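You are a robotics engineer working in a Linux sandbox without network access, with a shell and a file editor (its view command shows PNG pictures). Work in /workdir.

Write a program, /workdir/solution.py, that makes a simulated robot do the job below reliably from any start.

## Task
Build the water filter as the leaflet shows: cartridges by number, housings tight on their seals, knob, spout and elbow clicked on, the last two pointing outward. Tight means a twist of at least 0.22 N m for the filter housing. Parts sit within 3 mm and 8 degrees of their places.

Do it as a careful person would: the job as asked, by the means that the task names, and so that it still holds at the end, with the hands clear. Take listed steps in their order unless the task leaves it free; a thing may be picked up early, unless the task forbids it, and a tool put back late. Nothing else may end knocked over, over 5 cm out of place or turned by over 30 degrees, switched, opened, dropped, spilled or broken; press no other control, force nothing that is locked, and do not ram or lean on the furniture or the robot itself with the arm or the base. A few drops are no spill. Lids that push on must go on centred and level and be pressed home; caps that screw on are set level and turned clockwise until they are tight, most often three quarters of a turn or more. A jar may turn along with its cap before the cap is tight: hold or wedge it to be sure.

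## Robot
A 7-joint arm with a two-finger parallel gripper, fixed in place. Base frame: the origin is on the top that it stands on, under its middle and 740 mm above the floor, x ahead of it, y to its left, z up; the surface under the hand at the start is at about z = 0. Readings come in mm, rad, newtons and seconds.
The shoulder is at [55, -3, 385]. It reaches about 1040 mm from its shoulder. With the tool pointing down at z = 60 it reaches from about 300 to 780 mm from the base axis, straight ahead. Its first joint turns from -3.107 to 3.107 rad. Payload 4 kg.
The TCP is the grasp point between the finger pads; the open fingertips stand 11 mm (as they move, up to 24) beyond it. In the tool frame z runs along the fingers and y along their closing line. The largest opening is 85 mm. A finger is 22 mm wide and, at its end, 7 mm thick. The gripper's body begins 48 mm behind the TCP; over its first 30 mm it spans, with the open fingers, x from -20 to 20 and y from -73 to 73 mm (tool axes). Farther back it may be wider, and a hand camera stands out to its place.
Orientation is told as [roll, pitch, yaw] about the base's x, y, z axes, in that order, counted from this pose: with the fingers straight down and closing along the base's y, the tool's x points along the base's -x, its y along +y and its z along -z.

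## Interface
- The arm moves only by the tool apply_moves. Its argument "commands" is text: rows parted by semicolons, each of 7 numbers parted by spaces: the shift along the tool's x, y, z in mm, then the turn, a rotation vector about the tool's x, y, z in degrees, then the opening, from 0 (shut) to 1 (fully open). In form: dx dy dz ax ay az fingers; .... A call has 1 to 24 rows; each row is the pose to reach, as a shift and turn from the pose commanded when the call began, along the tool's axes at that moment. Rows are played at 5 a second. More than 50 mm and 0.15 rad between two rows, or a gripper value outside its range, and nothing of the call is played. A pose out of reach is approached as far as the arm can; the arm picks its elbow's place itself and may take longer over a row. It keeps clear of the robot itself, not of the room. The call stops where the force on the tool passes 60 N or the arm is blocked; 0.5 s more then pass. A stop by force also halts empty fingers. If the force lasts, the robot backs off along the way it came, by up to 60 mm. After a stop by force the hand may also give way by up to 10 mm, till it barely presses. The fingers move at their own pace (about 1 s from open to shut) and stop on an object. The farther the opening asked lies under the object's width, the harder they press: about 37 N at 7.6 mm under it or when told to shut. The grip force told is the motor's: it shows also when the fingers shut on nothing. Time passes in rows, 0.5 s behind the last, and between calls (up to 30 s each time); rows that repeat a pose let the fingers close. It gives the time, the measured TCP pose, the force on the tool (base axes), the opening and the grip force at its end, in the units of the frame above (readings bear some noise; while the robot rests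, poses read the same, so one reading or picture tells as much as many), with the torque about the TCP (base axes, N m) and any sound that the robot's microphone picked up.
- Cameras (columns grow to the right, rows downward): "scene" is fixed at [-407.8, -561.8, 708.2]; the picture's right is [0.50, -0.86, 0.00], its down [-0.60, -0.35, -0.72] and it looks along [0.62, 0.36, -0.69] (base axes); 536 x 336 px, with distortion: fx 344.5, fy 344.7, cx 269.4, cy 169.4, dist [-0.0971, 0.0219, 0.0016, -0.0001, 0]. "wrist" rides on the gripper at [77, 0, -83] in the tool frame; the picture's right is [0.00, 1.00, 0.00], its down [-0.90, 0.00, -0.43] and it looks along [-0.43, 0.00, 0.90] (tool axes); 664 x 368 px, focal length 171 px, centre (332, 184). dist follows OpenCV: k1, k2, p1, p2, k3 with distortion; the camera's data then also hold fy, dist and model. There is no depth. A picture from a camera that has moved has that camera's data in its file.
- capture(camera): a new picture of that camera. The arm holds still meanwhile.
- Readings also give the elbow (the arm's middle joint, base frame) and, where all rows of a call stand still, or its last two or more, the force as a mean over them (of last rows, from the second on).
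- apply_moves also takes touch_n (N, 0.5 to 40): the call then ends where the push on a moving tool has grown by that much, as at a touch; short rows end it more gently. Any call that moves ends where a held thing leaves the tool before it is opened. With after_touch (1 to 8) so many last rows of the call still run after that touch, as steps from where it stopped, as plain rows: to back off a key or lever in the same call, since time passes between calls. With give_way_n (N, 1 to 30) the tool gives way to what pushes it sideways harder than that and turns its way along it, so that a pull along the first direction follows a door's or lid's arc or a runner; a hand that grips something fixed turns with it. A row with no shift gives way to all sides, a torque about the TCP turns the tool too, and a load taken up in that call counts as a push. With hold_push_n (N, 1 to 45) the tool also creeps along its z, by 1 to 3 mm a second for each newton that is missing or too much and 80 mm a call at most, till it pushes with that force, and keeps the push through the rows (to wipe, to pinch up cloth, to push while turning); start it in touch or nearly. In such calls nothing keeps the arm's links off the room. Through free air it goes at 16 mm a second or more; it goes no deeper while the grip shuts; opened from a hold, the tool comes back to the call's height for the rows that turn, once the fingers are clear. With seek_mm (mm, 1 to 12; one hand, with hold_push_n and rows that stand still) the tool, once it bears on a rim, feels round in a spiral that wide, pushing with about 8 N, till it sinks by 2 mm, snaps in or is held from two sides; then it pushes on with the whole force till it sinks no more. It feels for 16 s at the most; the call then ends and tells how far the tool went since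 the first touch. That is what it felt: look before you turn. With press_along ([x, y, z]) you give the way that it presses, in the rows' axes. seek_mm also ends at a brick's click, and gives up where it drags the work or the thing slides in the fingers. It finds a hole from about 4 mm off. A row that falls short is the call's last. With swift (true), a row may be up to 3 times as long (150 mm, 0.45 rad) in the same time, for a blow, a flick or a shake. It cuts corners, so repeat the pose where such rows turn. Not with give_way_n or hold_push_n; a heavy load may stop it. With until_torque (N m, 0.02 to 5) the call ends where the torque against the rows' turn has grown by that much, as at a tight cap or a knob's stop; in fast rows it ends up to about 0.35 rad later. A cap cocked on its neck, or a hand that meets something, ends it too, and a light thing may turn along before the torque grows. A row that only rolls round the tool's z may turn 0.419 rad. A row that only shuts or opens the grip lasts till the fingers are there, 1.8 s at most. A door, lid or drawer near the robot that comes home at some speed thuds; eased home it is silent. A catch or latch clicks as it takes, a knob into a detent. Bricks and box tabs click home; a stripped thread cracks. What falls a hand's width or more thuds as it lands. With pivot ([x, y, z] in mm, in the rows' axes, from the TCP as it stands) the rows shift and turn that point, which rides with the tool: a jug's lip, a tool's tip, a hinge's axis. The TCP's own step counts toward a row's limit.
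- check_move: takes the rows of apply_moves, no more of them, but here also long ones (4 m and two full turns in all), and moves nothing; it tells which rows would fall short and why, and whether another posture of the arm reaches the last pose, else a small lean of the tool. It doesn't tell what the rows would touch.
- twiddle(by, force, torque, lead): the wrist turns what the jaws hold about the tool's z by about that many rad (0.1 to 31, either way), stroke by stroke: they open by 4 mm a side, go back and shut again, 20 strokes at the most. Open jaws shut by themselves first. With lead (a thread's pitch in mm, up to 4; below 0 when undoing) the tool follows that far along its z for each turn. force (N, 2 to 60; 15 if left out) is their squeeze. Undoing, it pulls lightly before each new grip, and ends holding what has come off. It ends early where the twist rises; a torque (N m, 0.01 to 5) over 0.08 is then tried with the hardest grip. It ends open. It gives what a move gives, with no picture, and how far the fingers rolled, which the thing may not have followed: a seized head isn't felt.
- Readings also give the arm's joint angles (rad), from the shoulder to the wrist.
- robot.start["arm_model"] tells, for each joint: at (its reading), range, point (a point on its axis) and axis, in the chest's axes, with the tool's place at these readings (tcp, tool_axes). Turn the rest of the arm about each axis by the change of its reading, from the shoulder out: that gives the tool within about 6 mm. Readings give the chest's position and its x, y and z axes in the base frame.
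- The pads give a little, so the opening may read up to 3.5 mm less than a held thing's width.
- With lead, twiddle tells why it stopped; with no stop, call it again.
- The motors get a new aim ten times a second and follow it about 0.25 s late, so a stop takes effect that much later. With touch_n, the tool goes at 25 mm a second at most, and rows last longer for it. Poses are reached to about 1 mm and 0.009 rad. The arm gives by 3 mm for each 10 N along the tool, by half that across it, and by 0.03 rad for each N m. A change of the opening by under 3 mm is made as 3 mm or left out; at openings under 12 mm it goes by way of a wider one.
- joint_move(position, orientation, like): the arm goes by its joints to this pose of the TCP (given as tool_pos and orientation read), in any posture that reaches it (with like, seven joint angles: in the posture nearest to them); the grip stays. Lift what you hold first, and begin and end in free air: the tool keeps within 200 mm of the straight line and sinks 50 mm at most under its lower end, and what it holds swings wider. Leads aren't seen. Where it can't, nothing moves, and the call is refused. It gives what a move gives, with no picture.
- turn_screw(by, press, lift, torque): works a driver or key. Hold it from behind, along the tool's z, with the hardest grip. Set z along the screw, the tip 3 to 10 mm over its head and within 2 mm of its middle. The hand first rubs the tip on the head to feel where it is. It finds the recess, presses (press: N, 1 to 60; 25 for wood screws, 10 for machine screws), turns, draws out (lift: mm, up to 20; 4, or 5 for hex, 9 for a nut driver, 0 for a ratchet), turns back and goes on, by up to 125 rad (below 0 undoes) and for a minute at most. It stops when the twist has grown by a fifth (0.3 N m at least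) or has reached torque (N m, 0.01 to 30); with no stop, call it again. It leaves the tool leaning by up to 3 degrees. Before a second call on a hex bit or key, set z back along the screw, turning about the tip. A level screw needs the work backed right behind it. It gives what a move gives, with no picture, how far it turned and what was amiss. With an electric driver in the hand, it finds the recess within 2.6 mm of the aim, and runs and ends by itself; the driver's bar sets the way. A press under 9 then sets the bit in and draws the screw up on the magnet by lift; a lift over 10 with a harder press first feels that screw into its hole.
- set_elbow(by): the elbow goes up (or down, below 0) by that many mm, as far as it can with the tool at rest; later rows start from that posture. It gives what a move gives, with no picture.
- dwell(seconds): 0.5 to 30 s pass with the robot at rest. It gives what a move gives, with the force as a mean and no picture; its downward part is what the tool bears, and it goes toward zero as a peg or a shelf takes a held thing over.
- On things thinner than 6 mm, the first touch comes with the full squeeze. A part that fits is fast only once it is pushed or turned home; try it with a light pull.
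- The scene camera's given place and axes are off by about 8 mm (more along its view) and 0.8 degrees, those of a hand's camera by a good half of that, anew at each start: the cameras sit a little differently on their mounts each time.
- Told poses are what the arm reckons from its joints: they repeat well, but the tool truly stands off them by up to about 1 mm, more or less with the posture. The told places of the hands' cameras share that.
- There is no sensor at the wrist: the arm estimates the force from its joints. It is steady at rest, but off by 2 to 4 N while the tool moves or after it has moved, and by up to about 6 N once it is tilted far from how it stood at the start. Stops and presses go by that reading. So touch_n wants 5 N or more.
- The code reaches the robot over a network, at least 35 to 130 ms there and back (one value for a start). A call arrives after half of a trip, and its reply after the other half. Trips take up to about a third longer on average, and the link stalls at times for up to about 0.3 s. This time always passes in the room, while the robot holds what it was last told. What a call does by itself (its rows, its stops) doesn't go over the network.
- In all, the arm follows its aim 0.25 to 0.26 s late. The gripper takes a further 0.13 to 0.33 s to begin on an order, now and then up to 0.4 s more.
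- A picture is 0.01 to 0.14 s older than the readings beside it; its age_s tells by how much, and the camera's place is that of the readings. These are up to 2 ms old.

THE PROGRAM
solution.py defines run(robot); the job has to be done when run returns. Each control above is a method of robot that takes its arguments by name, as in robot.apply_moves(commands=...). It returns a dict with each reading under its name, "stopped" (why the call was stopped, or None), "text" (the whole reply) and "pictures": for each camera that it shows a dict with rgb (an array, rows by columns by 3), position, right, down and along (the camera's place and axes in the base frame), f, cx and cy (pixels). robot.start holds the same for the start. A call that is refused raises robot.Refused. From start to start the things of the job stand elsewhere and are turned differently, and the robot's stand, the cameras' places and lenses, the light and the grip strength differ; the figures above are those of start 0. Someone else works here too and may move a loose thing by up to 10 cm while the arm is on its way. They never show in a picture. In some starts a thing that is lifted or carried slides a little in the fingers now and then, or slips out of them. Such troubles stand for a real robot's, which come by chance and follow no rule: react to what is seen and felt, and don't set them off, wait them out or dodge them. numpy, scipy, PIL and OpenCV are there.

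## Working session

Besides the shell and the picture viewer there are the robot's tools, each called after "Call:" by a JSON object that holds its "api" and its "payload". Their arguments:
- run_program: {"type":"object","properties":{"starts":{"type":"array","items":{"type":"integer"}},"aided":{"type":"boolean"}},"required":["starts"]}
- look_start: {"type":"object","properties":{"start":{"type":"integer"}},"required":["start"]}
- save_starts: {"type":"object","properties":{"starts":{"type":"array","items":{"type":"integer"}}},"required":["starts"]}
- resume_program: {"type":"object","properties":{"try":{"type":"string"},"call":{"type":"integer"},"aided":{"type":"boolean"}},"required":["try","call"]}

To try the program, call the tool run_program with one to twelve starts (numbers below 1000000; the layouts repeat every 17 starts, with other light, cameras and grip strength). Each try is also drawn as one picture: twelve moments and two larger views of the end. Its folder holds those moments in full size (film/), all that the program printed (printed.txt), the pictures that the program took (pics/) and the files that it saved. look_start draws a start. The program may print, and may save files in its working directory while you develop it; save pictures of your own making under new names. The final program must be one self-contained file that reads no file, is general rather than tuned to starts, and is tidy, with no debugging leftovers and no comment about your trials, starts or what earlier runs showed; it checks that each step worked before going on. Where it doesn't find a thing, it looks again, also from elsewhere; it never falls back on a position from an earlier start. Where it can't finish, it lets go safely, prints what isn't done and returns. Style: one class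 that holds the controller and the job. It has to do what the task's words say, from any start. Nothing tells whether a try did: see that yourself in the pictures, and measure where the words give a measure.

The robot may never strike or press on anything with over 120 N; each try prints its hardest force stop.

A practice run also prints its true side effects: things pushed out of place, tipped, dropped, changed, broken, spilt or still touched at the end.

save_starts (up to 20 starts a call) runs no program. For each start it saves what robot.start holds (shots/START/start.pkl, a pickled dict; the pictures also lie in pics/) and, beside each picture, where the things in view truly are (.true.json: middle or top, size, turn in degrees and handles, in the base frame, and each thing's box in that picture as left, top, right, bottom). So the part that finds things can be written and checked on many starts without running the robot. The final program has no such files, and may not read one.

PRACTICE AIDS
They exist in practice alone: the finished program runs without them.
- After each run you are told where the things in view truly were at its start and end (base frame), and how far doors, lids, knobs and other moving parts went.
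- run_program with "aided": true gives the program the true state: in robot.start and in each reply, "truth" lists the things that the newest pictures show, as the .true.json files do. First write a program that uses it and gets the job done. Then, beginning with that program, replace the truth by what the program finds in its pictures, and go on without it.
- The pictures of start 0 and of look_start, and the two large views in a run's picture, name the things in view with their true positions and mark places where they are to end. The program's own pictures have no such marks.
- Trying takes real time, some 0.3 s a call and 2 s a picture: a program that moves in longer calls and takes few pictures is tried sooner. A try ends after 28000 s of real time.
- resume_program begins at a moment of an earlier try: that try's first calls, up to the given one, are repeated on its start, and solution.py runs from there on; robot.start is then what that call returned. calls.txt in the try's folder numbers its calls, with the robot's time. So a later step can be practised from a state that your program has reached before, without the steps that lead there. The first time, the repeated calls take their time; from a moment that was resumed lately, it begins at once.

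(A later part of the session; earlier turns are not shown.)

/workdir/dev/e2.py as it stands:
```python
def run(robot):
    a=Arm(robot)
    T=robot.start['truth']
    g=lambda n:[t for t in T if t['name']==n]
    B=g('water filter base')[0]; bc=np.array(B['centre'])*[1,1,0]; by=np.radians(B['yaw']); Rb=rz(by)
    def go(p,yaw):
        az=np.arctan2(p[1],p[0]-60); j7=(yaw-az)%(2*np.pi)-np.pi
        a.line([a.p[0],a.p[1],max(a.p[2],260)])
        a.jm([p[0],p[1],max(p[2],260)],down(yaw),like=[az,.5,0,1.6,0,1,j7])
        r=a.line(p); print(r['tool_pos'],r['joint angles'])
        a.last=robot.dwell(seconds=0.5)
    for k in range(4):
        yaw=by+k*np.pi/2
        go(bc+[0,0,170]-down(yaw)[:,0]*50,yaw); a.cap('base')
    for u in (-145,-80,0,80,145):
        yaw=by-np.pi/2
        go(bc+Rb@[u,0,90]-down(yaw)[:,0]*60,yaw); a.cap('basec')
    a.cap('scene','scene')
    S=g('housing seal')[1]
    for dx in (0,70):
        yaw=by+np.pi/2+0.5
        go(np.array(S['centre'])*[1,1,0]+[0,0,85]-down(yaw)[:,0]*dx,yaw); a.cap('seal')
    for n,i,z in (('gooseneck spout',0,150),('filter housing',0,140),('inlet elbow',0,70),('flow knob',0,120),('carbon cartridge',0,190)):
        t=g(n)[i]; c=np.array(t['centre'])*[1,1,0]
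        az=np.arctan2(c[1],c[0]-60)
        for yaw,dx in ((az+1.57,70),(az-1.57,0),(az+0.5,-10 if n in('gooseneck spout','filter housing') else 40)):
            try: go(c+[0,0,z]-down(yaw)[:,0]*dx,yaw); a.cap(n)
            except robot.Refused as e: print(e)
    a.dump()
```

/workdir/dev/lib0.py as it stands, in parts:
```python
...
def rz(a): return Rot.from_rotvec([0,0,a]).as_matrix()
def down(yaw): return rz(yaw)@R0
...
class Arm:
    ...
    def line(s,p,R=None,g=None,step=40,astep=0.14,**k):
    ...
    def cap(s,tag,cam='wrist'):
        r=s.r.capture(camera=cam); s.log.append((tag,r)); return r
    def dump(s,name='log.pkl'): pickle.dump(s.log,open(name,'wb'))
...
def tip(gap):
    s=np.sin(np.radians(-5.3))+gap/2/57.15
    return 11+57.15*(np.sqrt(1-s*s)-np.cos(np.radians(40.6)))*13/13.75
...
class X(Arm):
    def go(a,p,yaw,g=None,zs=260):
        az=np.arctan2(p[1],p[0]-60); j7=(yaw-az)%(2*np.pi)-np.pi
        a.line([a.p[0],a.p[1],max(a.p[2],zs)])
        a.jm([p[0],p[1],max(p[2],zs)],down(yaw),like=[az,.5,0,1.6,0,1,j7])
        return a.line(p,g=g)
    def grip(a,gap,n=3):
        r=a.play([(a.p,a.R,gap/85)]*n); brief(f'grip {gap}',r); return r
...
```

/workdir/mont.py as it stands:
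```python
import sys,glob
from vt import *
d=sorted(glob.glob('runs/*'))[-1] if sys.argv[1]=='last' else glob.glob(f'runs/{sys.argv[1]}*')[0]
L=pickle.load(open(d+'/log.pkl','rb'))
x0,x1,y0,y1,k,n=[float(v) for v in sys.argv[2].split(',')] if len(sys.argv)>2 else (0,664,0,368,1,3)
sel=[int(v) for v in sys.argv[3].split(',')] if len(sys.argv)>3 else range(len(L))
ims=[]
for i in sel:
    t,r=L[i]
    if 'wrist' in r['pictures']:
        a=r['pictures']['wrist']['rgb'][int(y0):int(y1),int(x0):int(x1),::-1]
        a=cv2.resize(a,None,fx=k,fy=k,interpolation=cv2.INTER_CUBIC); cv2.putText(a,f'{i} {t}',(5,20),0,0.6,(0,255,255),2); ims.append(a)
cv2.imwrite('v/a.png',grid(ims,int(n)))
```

```bash
cd /workdir; cat $(ls -d runs/* | tail -1)/printed.txt | sed 's/\.0//g; s/housing seal/S/g; s/orientation=[^]]*]//'| cut -c1-230; python3 mont.py last 232,432,130,300,2,4
```

```text
above [('S', [473, 58, 19], [55, 55, 5], -46, 0, [16, 21]), ('S', [535, -7, 19], [55, 55, 5], -46, 0, [16, 21]), ('S', [598, -72, 19], [55, 55, 5], -46, 0, [16, 21]), ('seal rest', [535, -7, 8], [250, 44, 16], -46, 0, [0, 16])]
z 35.1 time_s=8.7 tool_pos=[473, 58, 34.6]  force=[0.8, 0.5, -1] moment=[-0.15, 04, 09] finger_gap=66.3 finger_force=0.1
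grip 58 time_s=10.3 tool_pos=[473.1, 57.7, 34.9]  force=[2.2, 0.8, 0.1] mean force=[2.22, 0.84, 0.14] moment=[-0.18, 0.4, -01] finger_gap=58.3 finger_force=0
grip [('S', [473, 58, 19], [55, 55, 5], -46, 0, [16, 21]), ('S', [535, -7, 19], [55, 55, 5], -46, 0, [16, 21]), ('S', [598, -72, 19], [55, 55, 5], -46, 0, [16, 21]), ('seal rest', [535, -7, 8], [250, 44, 16], -46, 0, [0, 16])]
grip 55 time_s=11.6 tool_pos=[473.1, 57.7, 34.9]  force=[2.3, 0.7, 0.2] mean force=[2.25, 0.79, 0.16] moment=[-0.17, 0.41, -01] finger_gap=55.3 finger_force=0.1
grip [('S', [473, 58, 19], [55, 55, 5], -46, 0, [16, 21]), ('S', [535, -7, 19], [55, 55, 5], -46, 0, [16, 21]), ('S', [598, -72, 19], [55, 55, 5], -46, 0, [16, 21]), ('seal rest', [535, -7, 8], [250, 44, 16], -46, 0, [0, 16])]
grip 52 time_s=12.8 tool_pos=[473.1, 57.7, 34.9]  force=[2.2, 0.8, 0.1] mean force=[2.22, 0.79, 0.19] moment=[-0.18, 0.4, -01] finger_gap=52.4 finger_force=0.3
grip [('S', [473, 58, 19], [55, 55, 5], -46, 0, [16, 21]), ('S', [535, -7, 19], [55, 55, 5], -46, 0, [16, 21]), ('S', [598, -72, 19], [55, 55, 5], -46, 0, [16, 21]), ('seal rest', [535, -7, 8], [250, 44, 16], -46, 0, [0, 16])]
z 80 time_s=14.5 tool_pos=[473, 57.8, 80.5]  force=[0.9, -0.5, -1.5] moment=[-06, 0.2, -0.15] finger_gap=52.4 finger_force=0.1
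lift [('S', [472, 58, 19], [55, 55, 5], -46, 0, [16, 21]), ('S', [535, -7, 19], [55, 55, 5], -46, 0, [16, 21]), ('S', [598, -72, 19], [55, 55, 5], -46, 0, [16, 21]), ('seal rest', [535, -7, 8], [250, 44, 16], -46, 0, [0, 16])]
z 110 time_s=15.3 tool_pos=[473.6, 57.6, 110.5]  force=[1, 0.3, -0.8] moment=[-0.1, 05, -08] finger_gap=52.4 finger_force=0
z 82.1 time_s=17.3 tool_pos=[385.6, -7.5, 82.2]  force=[1.7, 1.8, -0.4] moment=[-0.3, 0.35, 04] finger_gap=52.4 finger_force=0
over [('S', [472, 58, 19], [55, 55, 5], -46, 0, [16, 21]), ('S', [535, -7, 19], [55, 55, 5], -46, 0, [16, 21]), ('S', [598, -72, 19], [55, 55, 5], -46, 0, [16, 21]), ('seal rest', [535, -7, 8], [250, 44, 16], -46, 0, [0, 16])]
z 79.1 time_s=18.4 tool_pos=[386.2, -7.7, 79]  force=[0.3, -0.9, -0.1] moment=[04, 0.19, -05] finger_gap=52.4 finger_force=0.1
z 76.1 time_s=19.3 tool_pos=[386.3, -7.5, 76.2]  force=[0.8, 0.5, -1.4] moment=[-0.13, 0.21, -0.16] finger_gap=52.4 finger_force=0.1
z 73.1 time_s=20.3 tool_pos=[386.2, -7.6, 73.3]  force=[2.2, 0.3, -2.1] moment=[-0.2, 0.37, -06] finger_gap=52.4 finger_force=0.2
z 70.1 time_s=21.3 tool_pos=[386, -7.5, 69.8]  force=[0.2, 0, -0.5] moment=[-09, 01, 03] finger_gap=52.4 finger_force=0.1
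z 66.1 time_s=22.2 tool_pos=[386, -7.6, 66.1]  force=[1.9, 0.6, -1.5] moment=[-0.11, 0.24, 03] finger_gap=52.4 finger_force=0.1
z 63.1 time_s=23.2 tool_pos=[386, -7.9, 63.2]  force=[1.6, 1.2, -0.2] moment=[-0.28, 0.22, -0.11] finger_gap=52.4 finger_force=0.7
z 61.1 time_s=24 tool_pos=[385.9, -7.9, 63.1]  force=[0.4, 1.4, 4.5] moment=[-0.28, 0.23, -09] finger_gap=52.4 finger_force=0.8
z 60.1 time_s=24.8 tool_pos=[385.9, -7.8, 63]  force=[0.3, 1.5, 7] moment=[-0.29, 0.28, -0.11] finger_gap=52.8 finger_force=0.7
z 59.1 time_s=25.6 tool_pos=[386, -7.7, 62.9]  force=[-0.1, 1.5, 9.5] moment=[-0.3, 0.29, -0.11] finger_gap=52.8 finger_force=2.2
z 58.1 time_s=26.3 tool_pos=[386.1, -7.6, 62.9]  force=[-0.4, 1.7, 12.3] moment=[-0.34, 0.32, -0.11] finger_gap=53.2 finger_force=3
down [('S', [472, 58, 19], [55, 55, 5], -46, 0, [16, 21]), ('S', [535, -7, 19], [55, 55, 5], -46, 0, [16, 21]), ('S', [598, -72, 19], [55, 55, 5], -46, 0, [16, 21]), ('seal rest', [535, -7, 8], [250, 44, 16], -46, 0, [0, 16])]
grip 64 time_s=28.4 tool_pos=[386.1, -7.6, 63.1]  force=[0.9, 0.8, -2] mean force=[0.9, 0.79, -1.85] moment=[-0.23, 0.14, -04] finger_gap=64.4 finger_force=0
z 120 time_s=29.4 tool_pos=[385.6, -7.9, 120]  force=[1.6, 1.6, -2.7] moment=[-0.3, 0.33, -0.11] finger_gap=64.4 finger_force=0
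after [('water filter base', [436, -77, 34], [340, 110, 68], -49, 0, [0, 68]), ('S', [472, 58, 19], [55, 55, 5], -46, 0, [16, 21]), ('S', [535, -7, 19], [55, 55, 5], -46, 0, [16, 21]), ('S', [598, -72, 19], [55, 55, 5], -46, 0, [1
above [('S', [472, 58, 19], [55, 55, 5], -46, 0, [16, 21]), ('S', [535, -7, 19], [55, 55, 5], -46, 0, [16, 21]), ('S', [598, -72, 19], [55, 55, 5], -46, 0, [16, 21]), ('seal rest', [535, -7, 8], [250, 44, 16], -46, 0, [0, 16])]
z 35.1 time_s=35.8 tool_pos=[534.9, -5.9, 34.8]  force=[0.6, -0.6, -1.1] moment=[07, 04, -04] finger_gap=67.3 finger_force=0
grip 49 time_s=37.4 tool_pos=[534.8, -6, 35]  force=[1.2, -0.2, -0.3] mean force=[1.13, -0.31, -0.45] moment=[06, 09, -02] finger_gap=49.6 finger_force=0.2
grip [('S', [472, 58, 19], [55, 55, 5], -46, 0, [16, 21]), ('S', [535, -7, 19], [55, 55, 5], -46, 0, [16, 21]), ('S', [598, -72, 19], [55, 55, 5], -46, 0, [16, 21]), ('seal rest', [535, -7, 8], [250, 44, 16], -46, 0, [0, 16])]
z 80 time_s=39.1 tool_pos=[534.8, -6, 79.9]  force=[1.2, 0.3, -3] moment=[-0.12, 0.11, -04] finger_gap=49.2 finger_force=0
lift [('S', [472, 58, 19], [55, 55, 5], -46, 0, [16, 21]), ('S', [535, -7, 19], [55, 55, 5], -46, 0, [16, 21]), ('S', [598, -72, 19], [55, 55, 5], -46, 0, [16, 21]), ('seal rest', [535, -7, 8], [250, 44, 16], -46, 0, [0, 16])]
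z 110 time_s=39.9 tool_pos=[535.2, -5.9, 110.1]  force=[1.2, 0.8, -2] moment=[-0.1, 0.16, -07] finger_gap=49.2 finger_force=0
z 82.1 time_s=42 tool_pos=[442.6, -71.1, 81.9]  force=[0.1, 1, -0.4] moment=[-0.3, -01, -0.1] finger_gap=49.2 finger_force=0
over [('S', [472, 58, 19], [55, 55, 5], -46, 0, [16, 21]), ('S', [535, -7, 19], [55, 55, 5], -46, 0, [16, 21]), ('S', [598, -72, 19], [55, 55, 5], -46, 0, [16, 21]), ('seal rest', [535, -7, 8], [250, 44, 16], -46, 0, [0, 16])]
z 79.1 time_s=43.1 tool_pos=[442.7, -71.1, 79]  force=[1.2, 1, 0.3] moment=[-0.17, 0.19, -01] finger_gap=49.2 finger_force=0
z 76.1 time_s=44 tool_pos=[442.5, -71.1, 76]  force=[0.6, 0.6, -0.4] moment=[-0.26, 09, -03] finger_gap=49.2 finger_force=0
z 73.1 time_s=45 tool_pos=[442, -71, 73.1]  force=[-0.6, 0.1, -0.6] moment=[-07, -03, -06] finger_gap=49.2 finger_force=0.1
z 70.1 time_s=46 tool_pos=[442.1, -71, 69.8]  force=[0, -0.3, -0.1] moment=[0, 05, -01] finger_gap=49.2 finger_force=0
z 66.1 time_s=47 tool_pos=[442.3, -71.1, 66.3]  force=[0.8, 0.2, -1.6] moment=[-0.1, -01, 06] finger_gap=49.2 finger_force=0.1
z 63.1 time_s=48 tool_pos=[442.2, -71.2, 63.6]  force=[0.4, 0.6, -1] moment=[-0.19, -02, 04] finger_gap=49.2 finger_force=0
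z 61.1 time_s=48.7 tool_pos=[442.2, -71.2, 63.6]  force=[-0.6, 0.8, 2.9] moment=[-0.19, -01, 04] finger_gap=49.2 finger_force=0.2
z 60.1 time_s=49.5 tool_pos=[442.3, -71.2, 63.5]  force=[-1, 0.8, 5.4] moment=[-0.2, 02, 05] finger_gap=49.6 finger_force=0.8
z 59.1 time_s=50.3 tool_pos=[442.3, -71.1, 63.5]  force=[-1.5, 0.8, 7.8] moment=[-0.22, 05, 04] finger_gap=50 finger_force=1.8
z 58.1 time_s=51 tool_pos=[442.4, -71, 63.4]  force=[-2, 1, 10.1] moment=[-0.23, 09, 04] finger_gap=50 finger_force=1.9
down [('S', [472, 58, 19], [55, 55, 5], -46, 0, [16, 21]), ('S', [535, -7, 19], [55, 55, 5], -46, 0, [16, 21]), ('S', [598, -72, 19], [55, 55, 5], -46, 0, [16, 21]), ('seal rest', [535, -7, 8], [250, 44, 16], -46, 0, [0, 16])]
grip 64 time_s=53.1 tool_pos=[442.3, -71, 63.6]  force=[0.6, -0.3, -1.8] mean force=[0.58, -0.31, -1.51] moment=[-02, 0.21, 06] finger_gap=64.4 finger_force=0
z 120 time_s=54.1 tool_pos=[442.7, -71.6, 120.3]  force=[1.2, -0.8, -0.3] moment=[-04, 0.29, 06] finger_gap=64.4 finger_force=0.1
after [('water filter base', [436, -77, 34], [340, 110, 68], -49, 0, [0, 68]), ('S', [472, 58, 19], [55, 55, 5], -46, 0, [16, 21]), ('S', [535, -7, 19], [55, 55, 5], -46, 0, [16, 21]), ('S', [598, -72, 19], [55, 55, 5], -46, 0, [1
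```

View /workdir/v/a.png

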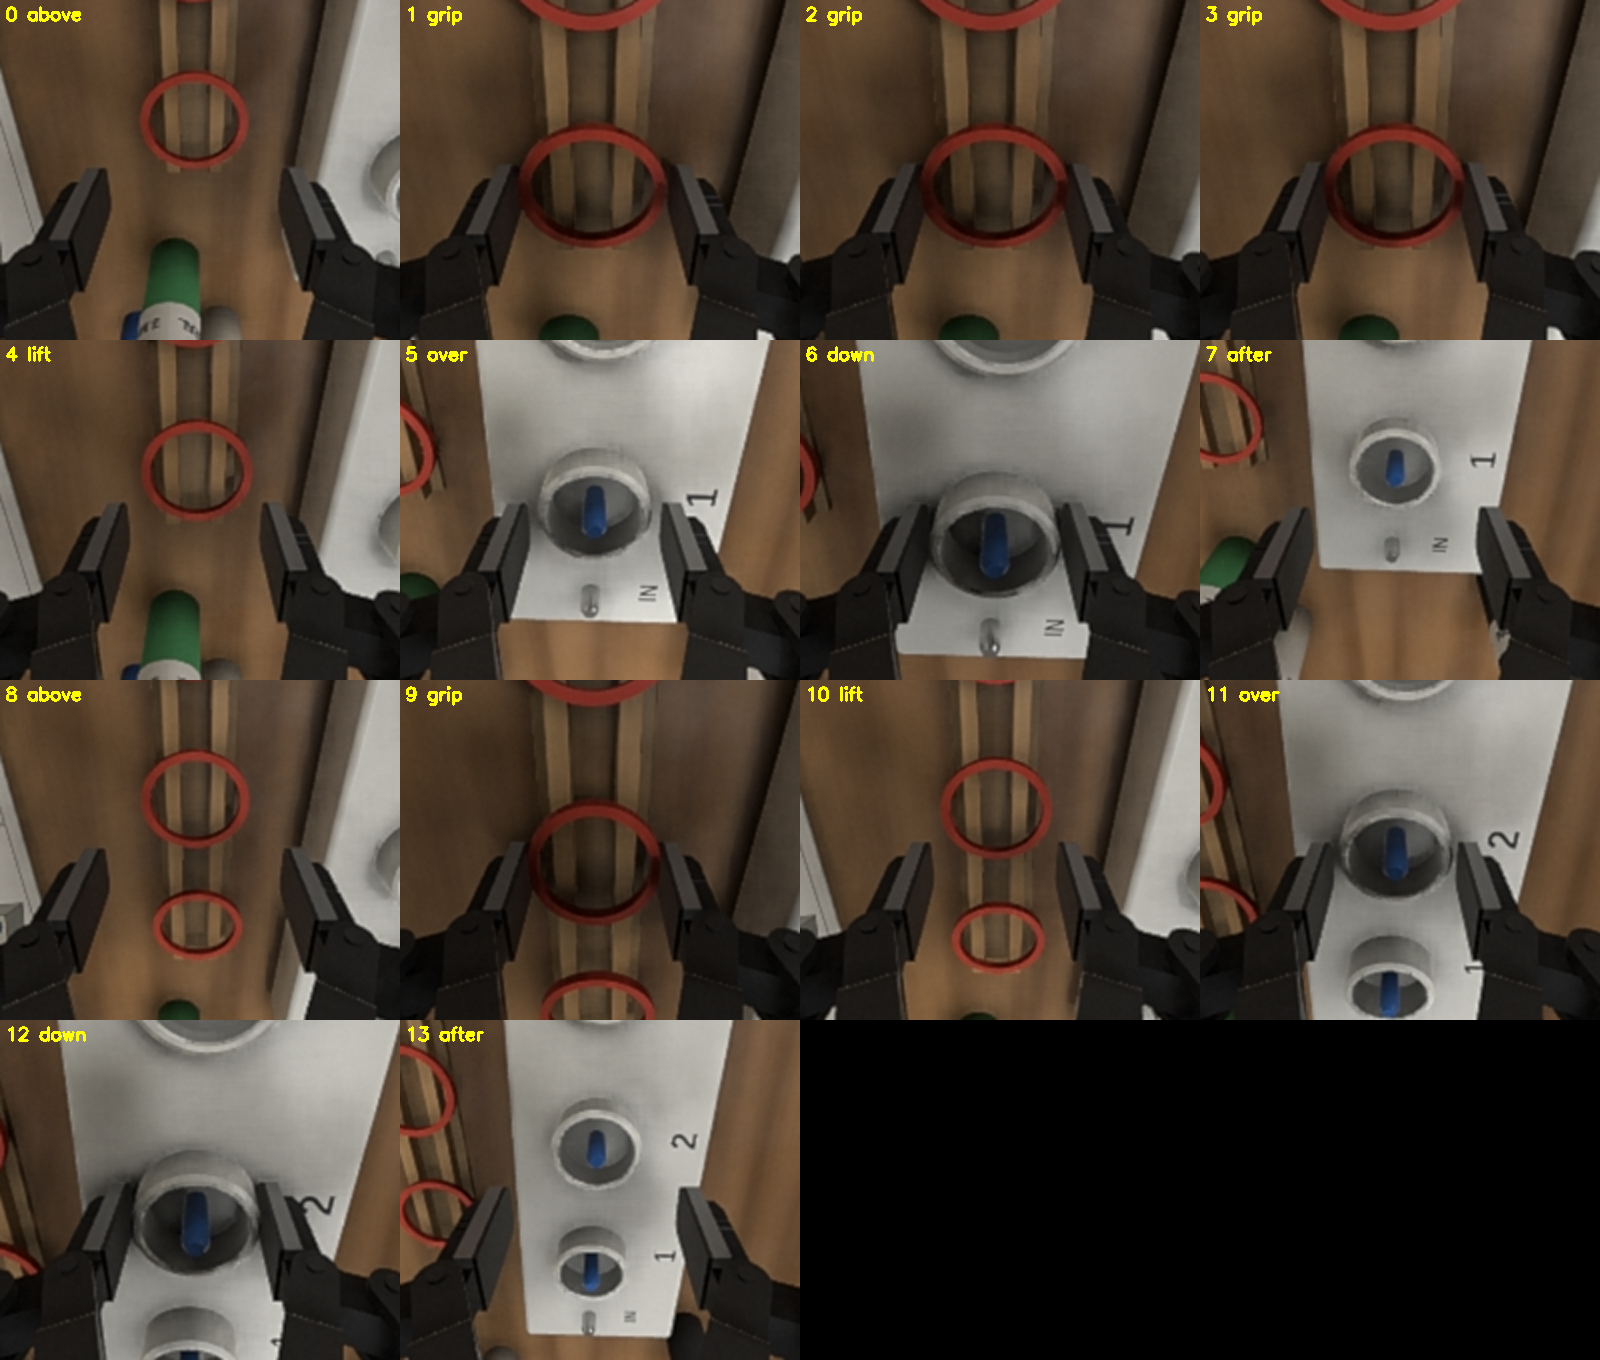

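```bash
cd /workdir; cat >> dev/lib0.py <<'E'
def brief(tag,r):
    skip=('text','truth','pictures','chest position','chest axes','elbow','joint angles',"joints allow a turn about the tool's z of",'time_s','orientation','mean force','tool_pos','force','moment','finger_gap','finger_force')
    f=lambda v:' '.join('%g'%x for x in v)
    print(tag,'| p',f(r['tool_pos']),'yaw %.2f'%r['orientation'][2],'F',f(r['force']),'M',f(r['moment']),'g',r['finger_gap'],r['finger_force'],' '.join(f'{k}={v}' for k,v in r.items() if k not in skip and v is not None))
def near(a,tag,name,p=None):
    r=a.cap(tag); p=a.p if p is None else p
    T=[t for t in r['truth'] if name in t['name']]
    if T:
        t=min(T,key=lambda t:np.linalg.norm(np.array(t['centre'][:2])-p[:2])); print('   ',tag,name,t['centre'],'yaw',t['yaw'],'tilt',t['tilt'],t['foot_top_z']); return t
    print('   ',tag,'not seen')
X.near=near
def pad(): print((' '*99+'\n')*22)
E
cat > dev/e3.py <<'E'
def run(robot):
    a=X(robot)
    bc=np.array([436.3,-76.7,0]); by=np.radians(-48.5); Rb=rz(by)
    yaw=np.radians(-46)+np.pi
    a.go([345,-170,60],yaw)
    for gap in (85,70,52,34,7):
        a.z(40); a.grip(gap); a.z(tip(gap)+5); r=a.z(tip(gap)-1,step=2)
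    for k,(s,nx,zt) in enumerate((((473,58),-85,18.5),((535,-6),0,17.5),((598,-71.5),85,16.5))):
        off=down(yaw)[:,1]*24
        T=r['tool_pos'][2] if k==0 else T
        a.go(np.array([*s,90])+off,yaw,g=20/85,zs=130)
        a.z(zt+T,step=15)
        a.grip(0); a.near('grip','housing seal')
        a.z(110,step=15); t=a.near('lift','housing seal'); off=a.p-t['centre']
        n=bc+Rb@[nx,8,0]+off
        a.line([n[0],n[1],110]); a.z(64+T); a.near('over','housing seal')
        for z in (62,60,58,56,54):
            r=a.z(z+T,step=2)
            if r['force'][2]>4: break
        a.near('down','housing seal')
        a.grip(15); a.near('open','housing seal'); a.z(120); a.near('after','housing seal')
    a.dump(); pad()
E
cat dev/lib0.py dev/e3.py > solution.py
cat > out.sh <<'E'
d=$(ls -d runs/* | tail -1); echo $d $(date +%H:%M); grep -v '^ *$' $d/printed.txt | cut -c1-${1:-260}
E
```

```text
(no output)
```

Call:
{"api": "run_program", "payload": {"starts": [1], "aided": true}}

```text
start 1: the program ran to its end; ended at 83 s after 82 calls; force stops 0; side effects: none; picture: runs/006_start1/film.png
truly, at the start (base frame, mm): water filter base middle [436.0, -77.0, 34.0], turned -49.0 degrees; housing seal middle [473.0, 58.0, 19.0], turned -46.0 degrees; sediment cartridge middle [328.0, 183.0, 50.0], turned -75.0 degrees; housing seal middle [535.0, -7.0, 19.0], turned -46.0 degrees; carbon cartridge middle [238.0, 28.0, 50.0], turned 37.0 degrees; housing seal middle [598.0, -72.0, 19.0], turned -46.0 degrees; mineral cartridge middle [402.0, 153.0, 50.0], turned 132.0 degrees; filter housing middle [441.0, -307.0, 58.0], turned -142.0 degrees; filter housing middle [653.0, -259.0, 58.0], turned -44.0 degrees; filter housing middle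 [742.0, -153.0, 58.0], turned -17.0 degrees; gooseneck spout middle [529.0, -436.0, 65.0], turned -152.0 degrees; inlet elbow middle [154.0, 224.0, 18.0], turned 155.0 degrees; flow knob middle [371.0, 231.0, 13.0], turned -34.0 degrees; seal rest middle [535.0, -7.0, 8.0], turned -46.0 degrees; leaflet middle [667.0, 147.0, 133.0], turned -45.0 degrees
truly, at the end (base frame, mm): water filter base middle [436.0, -77.0, 34.0], turned -49.0 degrees; sediment cartridge middle [328.0, 183.0, 50.0], turned -75.0 degrees; housing seal middle [441.0, -72.0, 45.0], turned -46.0 degrees; carbon cartridge middle [238.0, 28.0, 50.0], turned 37.0 degrees; housing seal middle [498.0, -135.0, 45.0], turned -49.0 degrees; mineral cartridge middle [402.0, 153.0, 50.0], turned 132.0 degrees; filter housing middle [441.0, -307.0, 58.0], turned -142.0 degrees; filter housing middle [653.0, -259.0, 58.0], turned -44.0 degrees; filter housing middle [742.0, -153.0, 58.0], turned -17.0 degrees; gooseneck spout middle [529.0, -436.0, 65.0], turned -152.0 degrees; inlet elbow middle [154.0, 224.0, 18.0], turned 155.0 degrees; flow knob middle [371.0, 231.0, 13.0], turned -34.0 degrees; seal rest middle [535.0, -7.0, 8.0], turned -46.0 degrees; leaflet middle [667.0, 147.0, 133.0], turned -45.0 degrees
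-152.8 84.6 yaw 2.34 F 1.1 1.6 -2.2 M -0.32 0.19 0.01 g 14.8 0.1 
    open housing seal [498.0, -135.0, 45.0] yaw -49.0 tilt 0 [42.0, 47.0]
z 120.0 | p 481.3 -152.6 120.4 yaw 2.34 F 1.6 0.7 -1 M -0.17 0.14 -0.05 g 14.8 0.1 
    after housing seal [498.0, -135.0, 45.0] yaw -49.0 tilt 0 [42.0, 47.0]
```

```bash
cd /workdir; sh out.sh; python3 mont.py last 232,392,160,300,2,6
```

```text
runs/006_start1 04:12
z 40.0 | p 345 -169.8 39.7 yaw 2.34 F -0.5 0.7 -1.7 M -0.19 0.02 0.01 g 85.1 0.1 
grip 85 | p 344.7 -170 40.2 yaw 2.34 F 0.2 0.3 -0.3 M -0.19 0.1 0.03 g 85.1 0.0 
z 16.0 | p 345.3 -169.9 15.7 yaw 2.34 F 2.6 -0.4 -0.3 M -0.11 0.45 -0.01 g 85.1 0.0 
z 10.0 | p 345.3 -169.5 11.4 yaw 2.34 F 0.3 0.6 0.9 M -0.17 0.1 -0.04 g 85.1 0.4 
z 40.0 | p 344.3 -170.3 40 yaw 2.34 F 0.9 0.5 -1.2 M -0.16 0.18 -0.05 g 85.1 0.1 
grip 70 | p 344.8 -170.1 39.9 yaw 2.34 F -0.1 0.4 -1 M -0.19 0.05 0.04 g 70.5 0.0 
z 21.1 | p 345.1 -170.3 20.9 yaw 2.34 F 0.6 -1 -1.4 M 0.11 -0.03 -0.07 g 70.5 0.0 
z 15.1 | p 345.4 -170.4 16.6 yaw 2.34 F 0.5 1.3 2.9 M -0.26 0.18 -0.11 g 70.5 0.3 
z 40.0 | p 344.3 -170.4 39.7 yaw 2.34 F 1.6 -0.4 -0.2 M -0.03 0.32 -0.11 g 70.5 0.1 
grip 52 | p 344.5 -170.4 39.7 yaw 2.34 F 0.8 -0.5 -0.1 M -0.01 0.24 -0.11 g 52.4 0.0 
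z 25.3 | p 344.8 -170.6 25.6 yaw 2.34 F 1.8 -0.5 -0.6 M 0 0.25 -0.02 g 52.4 0.0 
z 19.3 | p 344.9 -169.6 21.1 yaw 2.34 F 0.2 1 5.4 M -0.26 0.28 0.06 g 52.4 0.2 
z 40.0 | p 345.5 -170 40.2 yaw 2.34 F -0.2 1.3 -1.7 M -0.18 -0.01 -0.07 g 52.4 0.0 
grip 34 | p 344.5 -170.3 40.1 yaw 2.34 F 0.4 2.2 -2.6 M -0.36 0.19 -0.05 g 34.4 0.0 
z 27.9 | p 344.5 -170.4 28 yaw 2.34 F 0.8 0.6 -0.3 M -0.07 0.11 -0.08 g 34.4 0.1 
z 21.9 | p 345.1 -169.8 23.5 yaw 2.34 F 2.3 0.6 6.3 M -0.1 0.49 -0.06 g 34.4 0.1 
z 40.0 | p 345.2 -170 40.4 yaw 2.34 F 0.7 1.1 -2 M -0.26 0.05 -0.11 g 34.4 0.0 
grip 7 | p 345.4 -170 40.4 yaw 2.34 F 0.6 1.2 -2 M -0.28 0.03 -0.11 g 6.8 0.1 
z 29.0 | p 344.4 -170.1 28.4 yaw 2.34 F 2.4 1.7 -1.8 M -0.28 0.42 -0.03 g 6.8 0.0 
z 23.0 | p 345.4 -170.4 24.7 yaw 2.34 F 0.6 0.8 3.1 M -0.08 0.19 0.05 g 6.8 0.0 
z 43.2 | p 455.9 41.3 42.8 yaw 2.33 F 0.8 -0.7 -1.7 M 0.03 0.09 -0.07 g 19.6 0.1 
grip 0 | p 455.8 41.3 43 yaw 2.33 F 0.8 -0.7 -1.6 M 0.02 0.1 -0.08 g 6.1 36.3 
    grip housing seal [473.0, 58.0, 19.0] yaw -47.0 tilt 1 [16.0, 22.0]
z 110.0 | p 455.4 41.2 109.9 yaw 2.33 F 0.3 0.6 -0.9 M -0.12 0.03 0.01 g 6.1 35.3 
    lift housing seal [473.0, 58.0, 85.0] yaw -47.0 tilt 0 [82.0, 88.0]
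STOP/short time_s: 42.6
tool_pos: [369.6, -23.2, 109.8]
orientation: [-0.002, 0.002, 2.337]
force: [0.7, 1.0, -1.9]
moment: [-0.26, 0.25, -0.13]
finger_gap: 0.0
finger_force: 30.2
joint angles: [0.031, 0.621, 0.15, 2.318, -0.408, 0.223, -0.316]
elbow: [305.8, 1.9, 726.0]
joints allow a turn about the tool's z of: [3.665, -5.061]
chest position: [-0.0, 0.1, 384.8]
chest axes: [[1.0, 0.0001, 0.0], [-0.0001, 1.0, 0.0], [0.0, 0.0, 1.0]]
stopped in row 3: the held thing left the tool; the commanded pose is now the measured one
z 88.7 | p 369.2 -23.7 88.7 yaw 2.33 F 1.4 0 -0.7 M 0.02 0.18 0.02 g 0.0 29.6 
    over housing seal [431.0, 25.0, 27.0] yaw -49.0 tilt 68 [0.0, 53.0]
z 86.7 | p 369.6 -23.5 86.8 yaw 2.33 F 0.9 1 -0.2 M -0.25 0.14 -0.02 g 0.0 29.8 
z 84.7 | p 369.5 -23.3 84.5 yaw 2.33 F 1 -0.2 -0.2 M -0.04 0.19 -0.05 g 0.0 29.7 
z 82.7 | p 369.8 -23.4 84.3 yaw 2.33 F 0.6 0.6 4.5 M -0.15 0.21 0 g 0.0 30.3 
    down housing seal [431.0, 25.0, 27.0] yaw -49.0 tilt 68 [0.0, 53.0]
grip 15 | p 369.5 -23.6 84.7 yaw 2.33 F -0.2 -1 0.5 M -0.18 0.2 0.01 g 14.8 0.1 
    open housing seal [431.0, 25.0, 27.0] yaw -49.0 tilt 68 [0.0, 53.0]
z 120.0 | p 369.8 -23.2 120.2 yaw 2.33 F 2.2 0.7 -1.3 M -0.12 0.31 0 g 14.8 0.1 
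    after housing seal [431.0, 25.0, 27.0] yaw -49.0 tilt 68 [0.0, 53.0]
z 42.2 | p 517.9 -22.9 41.9 yaw 2.33 F 0.6 -1.3 -1.1 M 0.15 0.17 0.07 g 19.9 0.1 
grip 0 | p 517.9 -22.7 42.2 yaw 2.33 F 0.7 0 -0.6 M -0.06 0.18 0.06 g 6.1 35.4 
    grip housing seal [535.0, -6.0, 19.0] yaw -46.0 tilt 1 [16.0, 22.0]
z 110.0 | p 518.1 -22.7 110 yaw 2.33 F -0.2 0.8 -1.6 M -0.14 0.04 -0.06 g 6.1 35.5 
    lift housing seal [536.0, -6.0, 86.0] yaw -46.0 tilt 1 [84.0, 89.0]
z 88.7 | p 423.7 -88.3 88 yaw 2.33 F -0.3 0.4 -1.9 M -0.13 -0.01 -0.07 g 6.1 35.7 
    over housing seal [441.0, -71.0, 65.0] yaw -46.0 tilt 1 [62.0, 68.0]
z 86.7 | p 423.6 -87.9 86.6 yaw 2.33 F 0.5 1.7 -1.2 M -0.28 0.16 0.04 g 6.1 35.4 
z 84.7 | p 423.5 -87.8 84.6 yaw 2.33 F 0.4 1.4 -0.8 M -0.21 0.1 0.01 g 6.1 35.6 
z 82.7 | p 423.5 -87.8 84.6 yaw 2.33 F -0.6 1.3 3.5 M -0.2 0.1 0.02 g 6.1 36.1 
z 80.7 | p 423.5 -87.8 84.6 yaw 2.33 F -1.8 1.2 8.4 M -0.16 0.09 0.02 g 6.1 35.9 
    down housing seal [441.0, -71.0, 62.0] yaw -46.0 tilt 1 [59.0, 64.0]
grip 15 | p 423.5 -87.9 84.6 yaw 2.33 F 0.2 -0.2 -0.6 M 0.01 -0.04 -0.01 g 14.8 0.0 
    open housing seal [441.0, -72.0, 45.0] yaw -46.0 tilt 0 [42.0, 47.0]
z 120.0 | p 423.8 -87.8 120.6 yaw 2.33 F 1.8 0.4 -1.6 M -0.03 0.26 -0.04 g 14.8 0.0 
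    after housing seal [441.0, -72.0, 45.0] yaw -46.0 tilt 0 [42.0, 47.0]
z 41.2 | p 581.1 -88.4 40.9 yaw 2.34 F 0.5 -0.2 -0.2 M -0.09 0.02 0.01 g 19.9 0.1 
grip 0 | p 580.9 -88.4 41 yaw 2.34 F -0.2 -0.3 0 M -0.04 -0.09 -0.01 g 6.1 35.6 
    grip housing seal [598.0, -71.0, 19.0] yaw -46.0 tilt 1 [16.0, 22.0]
z 110.0 | p 580.9 -87.8 110.4 yaw 2.34 F 1.4 -0.3 -2.2 M 0.08 0.15 -0.04 g 6.1 36.0 
    lift housing seal [598.0, -71.0, 88.0] yaw -46.0 tilt 1 [85.0, 91.0]
z 88.7 | p 481.4 -152.7 88.6 yaw 2.34 F -0.1 1.8 -1.2 M -0.33 -0.08 0.01 g 6.1 35.8 
    over housing seal [499.0, -136.0, 67.0] yaw -46.0 tilt 1 [64.0, 70.0]
z 86.7 | p 481.2 -152.5 86.6 yaw 2.34 F -0.1 -0.2 -0.4 M 0.03 0.04 -0.01 g 6.1 35.5 
z 84.7 | p 481.1 -152.9 84.7 yaw 2.34 F 1.4 0.9 0.1 M -0.19 0.34 0 g 6.1 36.0 
z 82.7 | p 481.1 -152.9 84.6 yaw 2.34 F 0 1.3 4 M -0.19 0.31 0.01 g 6.1 36.0 
z 80.7 | p 481.1 -152.9 84.6 yaw 2.34 F -1.3 1.7 8.5 M -0.18 0.3 0.01 g 6.1 35.5 
    down housing seal [499.0, -136.0, 63.0] yaw -46.0 tilt 1 [60.0, 66.0]
grip 15 | p 481.1 -152.8 84.6 yaw 2.34 F 1.1 1.6 -2.2 M -0.32 0.19 0.01 g 14.8 0.1 
    open housing seal [498.0, -135.0, 45.0] yaw -49.0 tilt 0 [42.0, 47.0]
z 120.0 | p 481.3 -152.6 120.4 yaw 2.34 F 1.6 0.7 -1 M -0.17 0.14 -0.05 g 14.8 0.1 
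    after housing seal [498.0, -135.0, 45.0] yaw -49.0 tilt 0 [42.0, 47.0]
```

View /workdir/v/a.png

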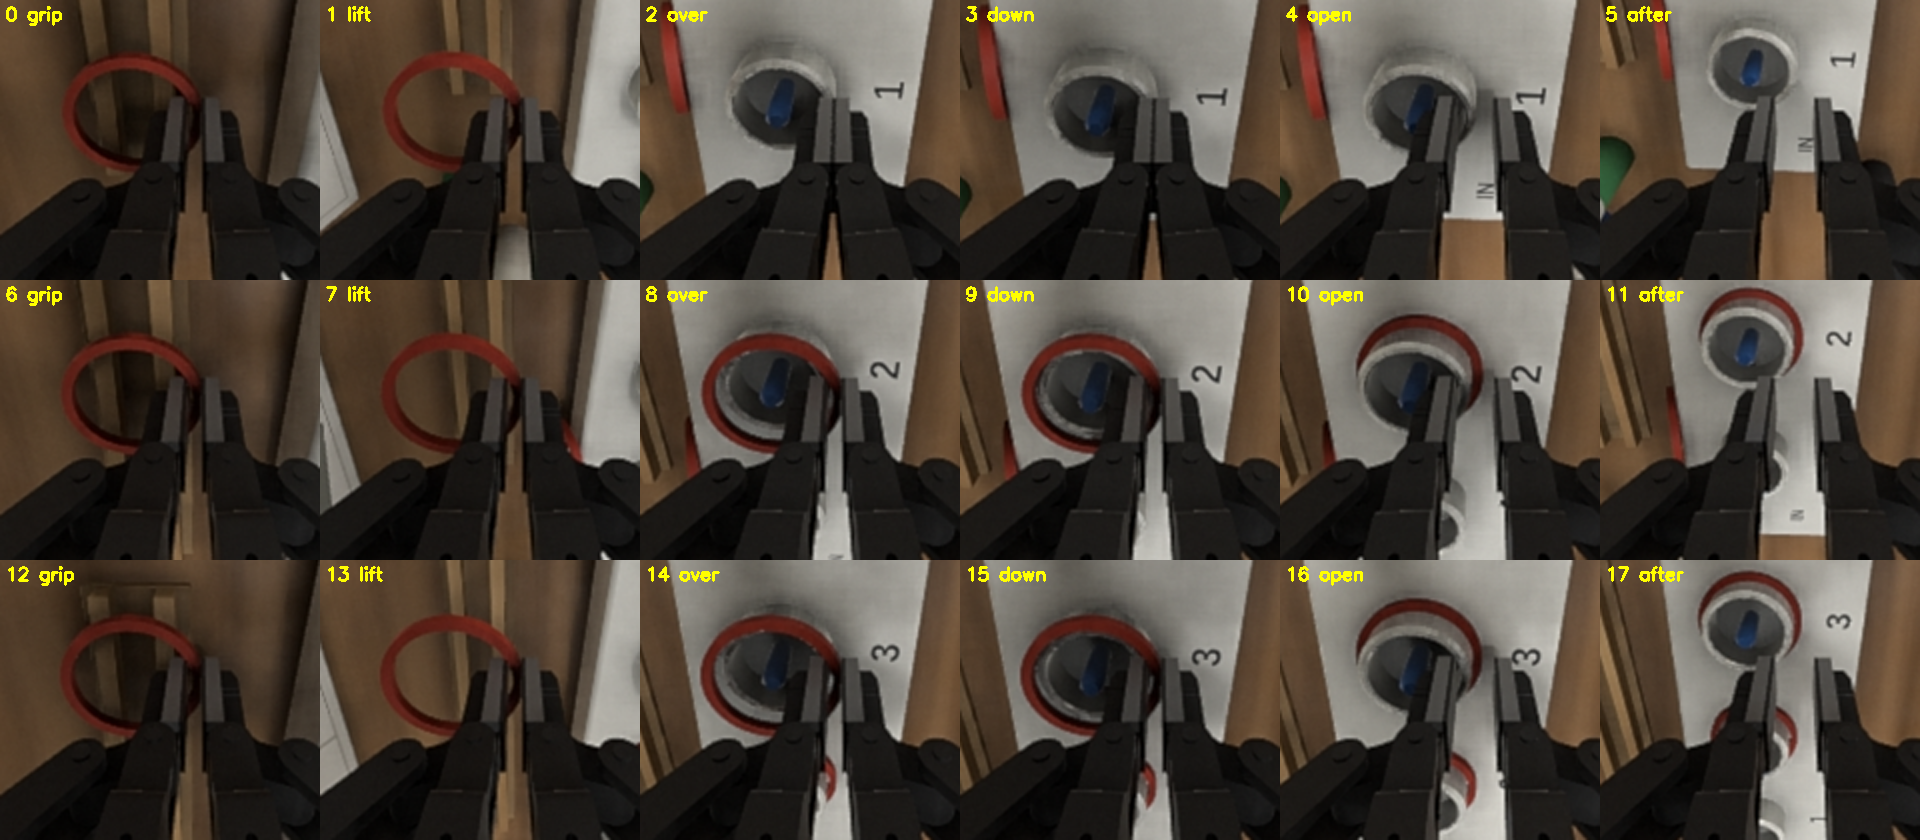

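```bash
cd /workdir; cat > dev/e4.py <<'E'
def run(robot):
    a=X(robot)
    bc=np.array([436.3,-76.7,0]); by=np.radians(-48.5); Rb=rz(by)
    for name,c,nx,yaw,err in (('sediment',(328,183),0,np.radians(160),0),('mineral',(402,153),85,np.radians(160),2.5)):
        a.go([*c,150],yaw,g=55/85,zs=180); a.z(92,step=20); a.grip(0)
        a.z(180,step=20); t=a.near('lift',name)
        n=bc+Rb@[nx+err,8,0]
        a.line([n[0],n[1],180],step=25); a.z(92+72); a.near('over',name)
        for z in (68,64,60,56,52,49,46,44,42,40,38,36,34):
            r=a.z(z+92,step=2)
            if r['force'][2]>30: break
        a.near('down',name)
        a.grip(55); a.z(180); a.near('after',name)
    name='filter housing'
    for c,nx,err in (((441,-307),85,0),((653,-259),0,2.5)):
        yaw=np.radians(-75)
        a.go([*c,160],yaw,g=80/85,zs=200); a.z(115,step=20); a.grip(0)
        a.z(115+155,step=25); t=a.near('lift',name)
        n=bc+Rb@[nx+err,8,0]
        a.line([n[0],n[1],a.p[2]],down(np.radians(-45)),step=25); a.near('over',name)
        a.z(115+70,step=5,touch_n=8)
        for z in (64,61,58,55,52,49,46,44):
            r=a.z(z+115,step=2)
            if r['force'][2]>10: break
        a.near('down',name)
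        if err: break
        for i in range(10):
            r=a.line(a.p,rz(-0.5)@a.R,astep=0.13,until_torque=0.4); brief('turn',r)
            if 'stopped' in r['text']: print(r['text']); break
        a.near('turned',name)
        a.grip(75); a.z(220); a.near('after',name)
    a.dump(); pad()
E
sed -i "s/def pad(): .*/def pad(): print(('.'+' '*98+'\\\\n')*22)/" dev/lib0.py; sed -i "s/\^ \*\\$/^[. ]*$/" out.sh; cat out.sh; cat dev/lib0.py dev/e4.py > solution.py
```

```text
d=$(ls -d runs/* | tail -1); echo $d $(date +%H:%M); grep -v '^[. ]*$' $d/printed.txt | cut -c1-${1:-260}
```

Call:
{"api": "resume_program", "payload": {"try": "006_start1", "call": 82, "aided": true}}

```text
start 1: the program ran to its end; ended at 219 s after 99 calls; force stops 0; side effects: wp housing1 is still touched; picture: runs/007_start1/film.png
truly, at the start (base frame, mm): water filter base middle [436.0, -77.0, 34.0], turned -49.0 degrees; housing seal middle [473.0, 58.0, 19.0], turned -46.0 degrees; sediment cartridge middle [328.0, 183.0, 50.0], turned -75.0 degrees; housing seal middle [535.0, -7.0, 19.0], turned -46.0 degrees; carbon cartridge middle [238.0, 28.0, 50.0], turned 37.0 degrees; housing seal middle [598.0, -72.0, 19.0], turned -46.0 degrees; mineral cartridge middle [402.0, 153.0, 50.0], turned 132.0 degrees; filter housing middle [441.0, -307.0, 58.0], turned -142.0 degrees; filter housing middle [653.0, -259.0, 58.0], turned -44.0 degrees; filter housing middle [742.0, -153.0, 58.0], turned -17.0 degrees; gooseneck spout middle [529.0, -436.0, 65.0], turned -152.0 degrees; inlet elbow middle [154.0, 224.0, 18.0], turned 155.0 degrees; flow knob middle [371.0, 231.0, 13.0], turned -34.0 degrees; seal rest middle [535.0, -7.0, 8.0], turned -46.0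 degrees; leaflet middle [667.0, 147.0, 133.0], turned -45.0 degrees
truly, at the end (base frame, mm): water filter base middle [454.0, -90.0, 34.0], turned -48.0 degrees; housing seal middle [441.0, 18.0, 27.0], turned -41.0 degrees; sediment cartridge middle [459.0, -84.0, 92.0], turned -77.0 degrees; housing seal middle [459.0, -85.0, 45.0], turned -46.0 degrees; carbon cartridge middle [238.0, 28.0, 50.0], turned 37.0 degrees; housing seal middle [516.0, -148.0, 45.0], turned -49.0 degrees; mineral cartridge middle [516.0, -148.0, 92.0], turned 132.0 degrees; filter housing middle [516.0, -149.0, 108.0], turned -49.0 degrees; filter housing middle [465.0, -96.0, 171.0], turned 7.0 degrees; filter housing middle [742.0, -153.0, 58.0], turned -17.0 degrees; gooseneck spout middle [529.0, -436.0, 65.0], turned -152.0 degrees; inlet elbow middle [154.0, 224.0, 18.0], turned 155.0 degrees; seal rest middle [535.0, -7.0, 8.0], turned -46.0 degrees; leaflet middle [667.0, 147.0, 133.0], turned -45.0 degrees
 of: [6.283, -1.571]
chest position: [-0.2, 0.0, 384.8]
chest axes: [[1.0, 0.0, 0.0005], [0.0, 1.0, -0.0001], [-0.0005, 0.0001, 1.0]]
z 179.0 | p 447.3 -77.9 183 yaw -0.79 F -15.1 11.5 26.6 M -0.48 0.28 -0.46 g 53.2 37.3 
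    down filter housing [465.0, -96.0, 171.0] yaw 7.0 tilt 72 [119.0, 223.0]
.                                                                                                  
.                                                                                                  
.                                                                                                  
.                                                                                                  
.                                                                                                  
.                                                                                                  
.                                                                                                  
.                                                                                                  
.                                                                                                  
.                                                                                                  
.                                                                                                  
.                                                                                                  
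.                                                                                                  
.                                                                                                  
.                                                                                                  
.                                                                                                  
.                                                                                                  
.                                                                                                  
.                                                                                                  
.                                                                                                  
.                                                                                                  
.
```

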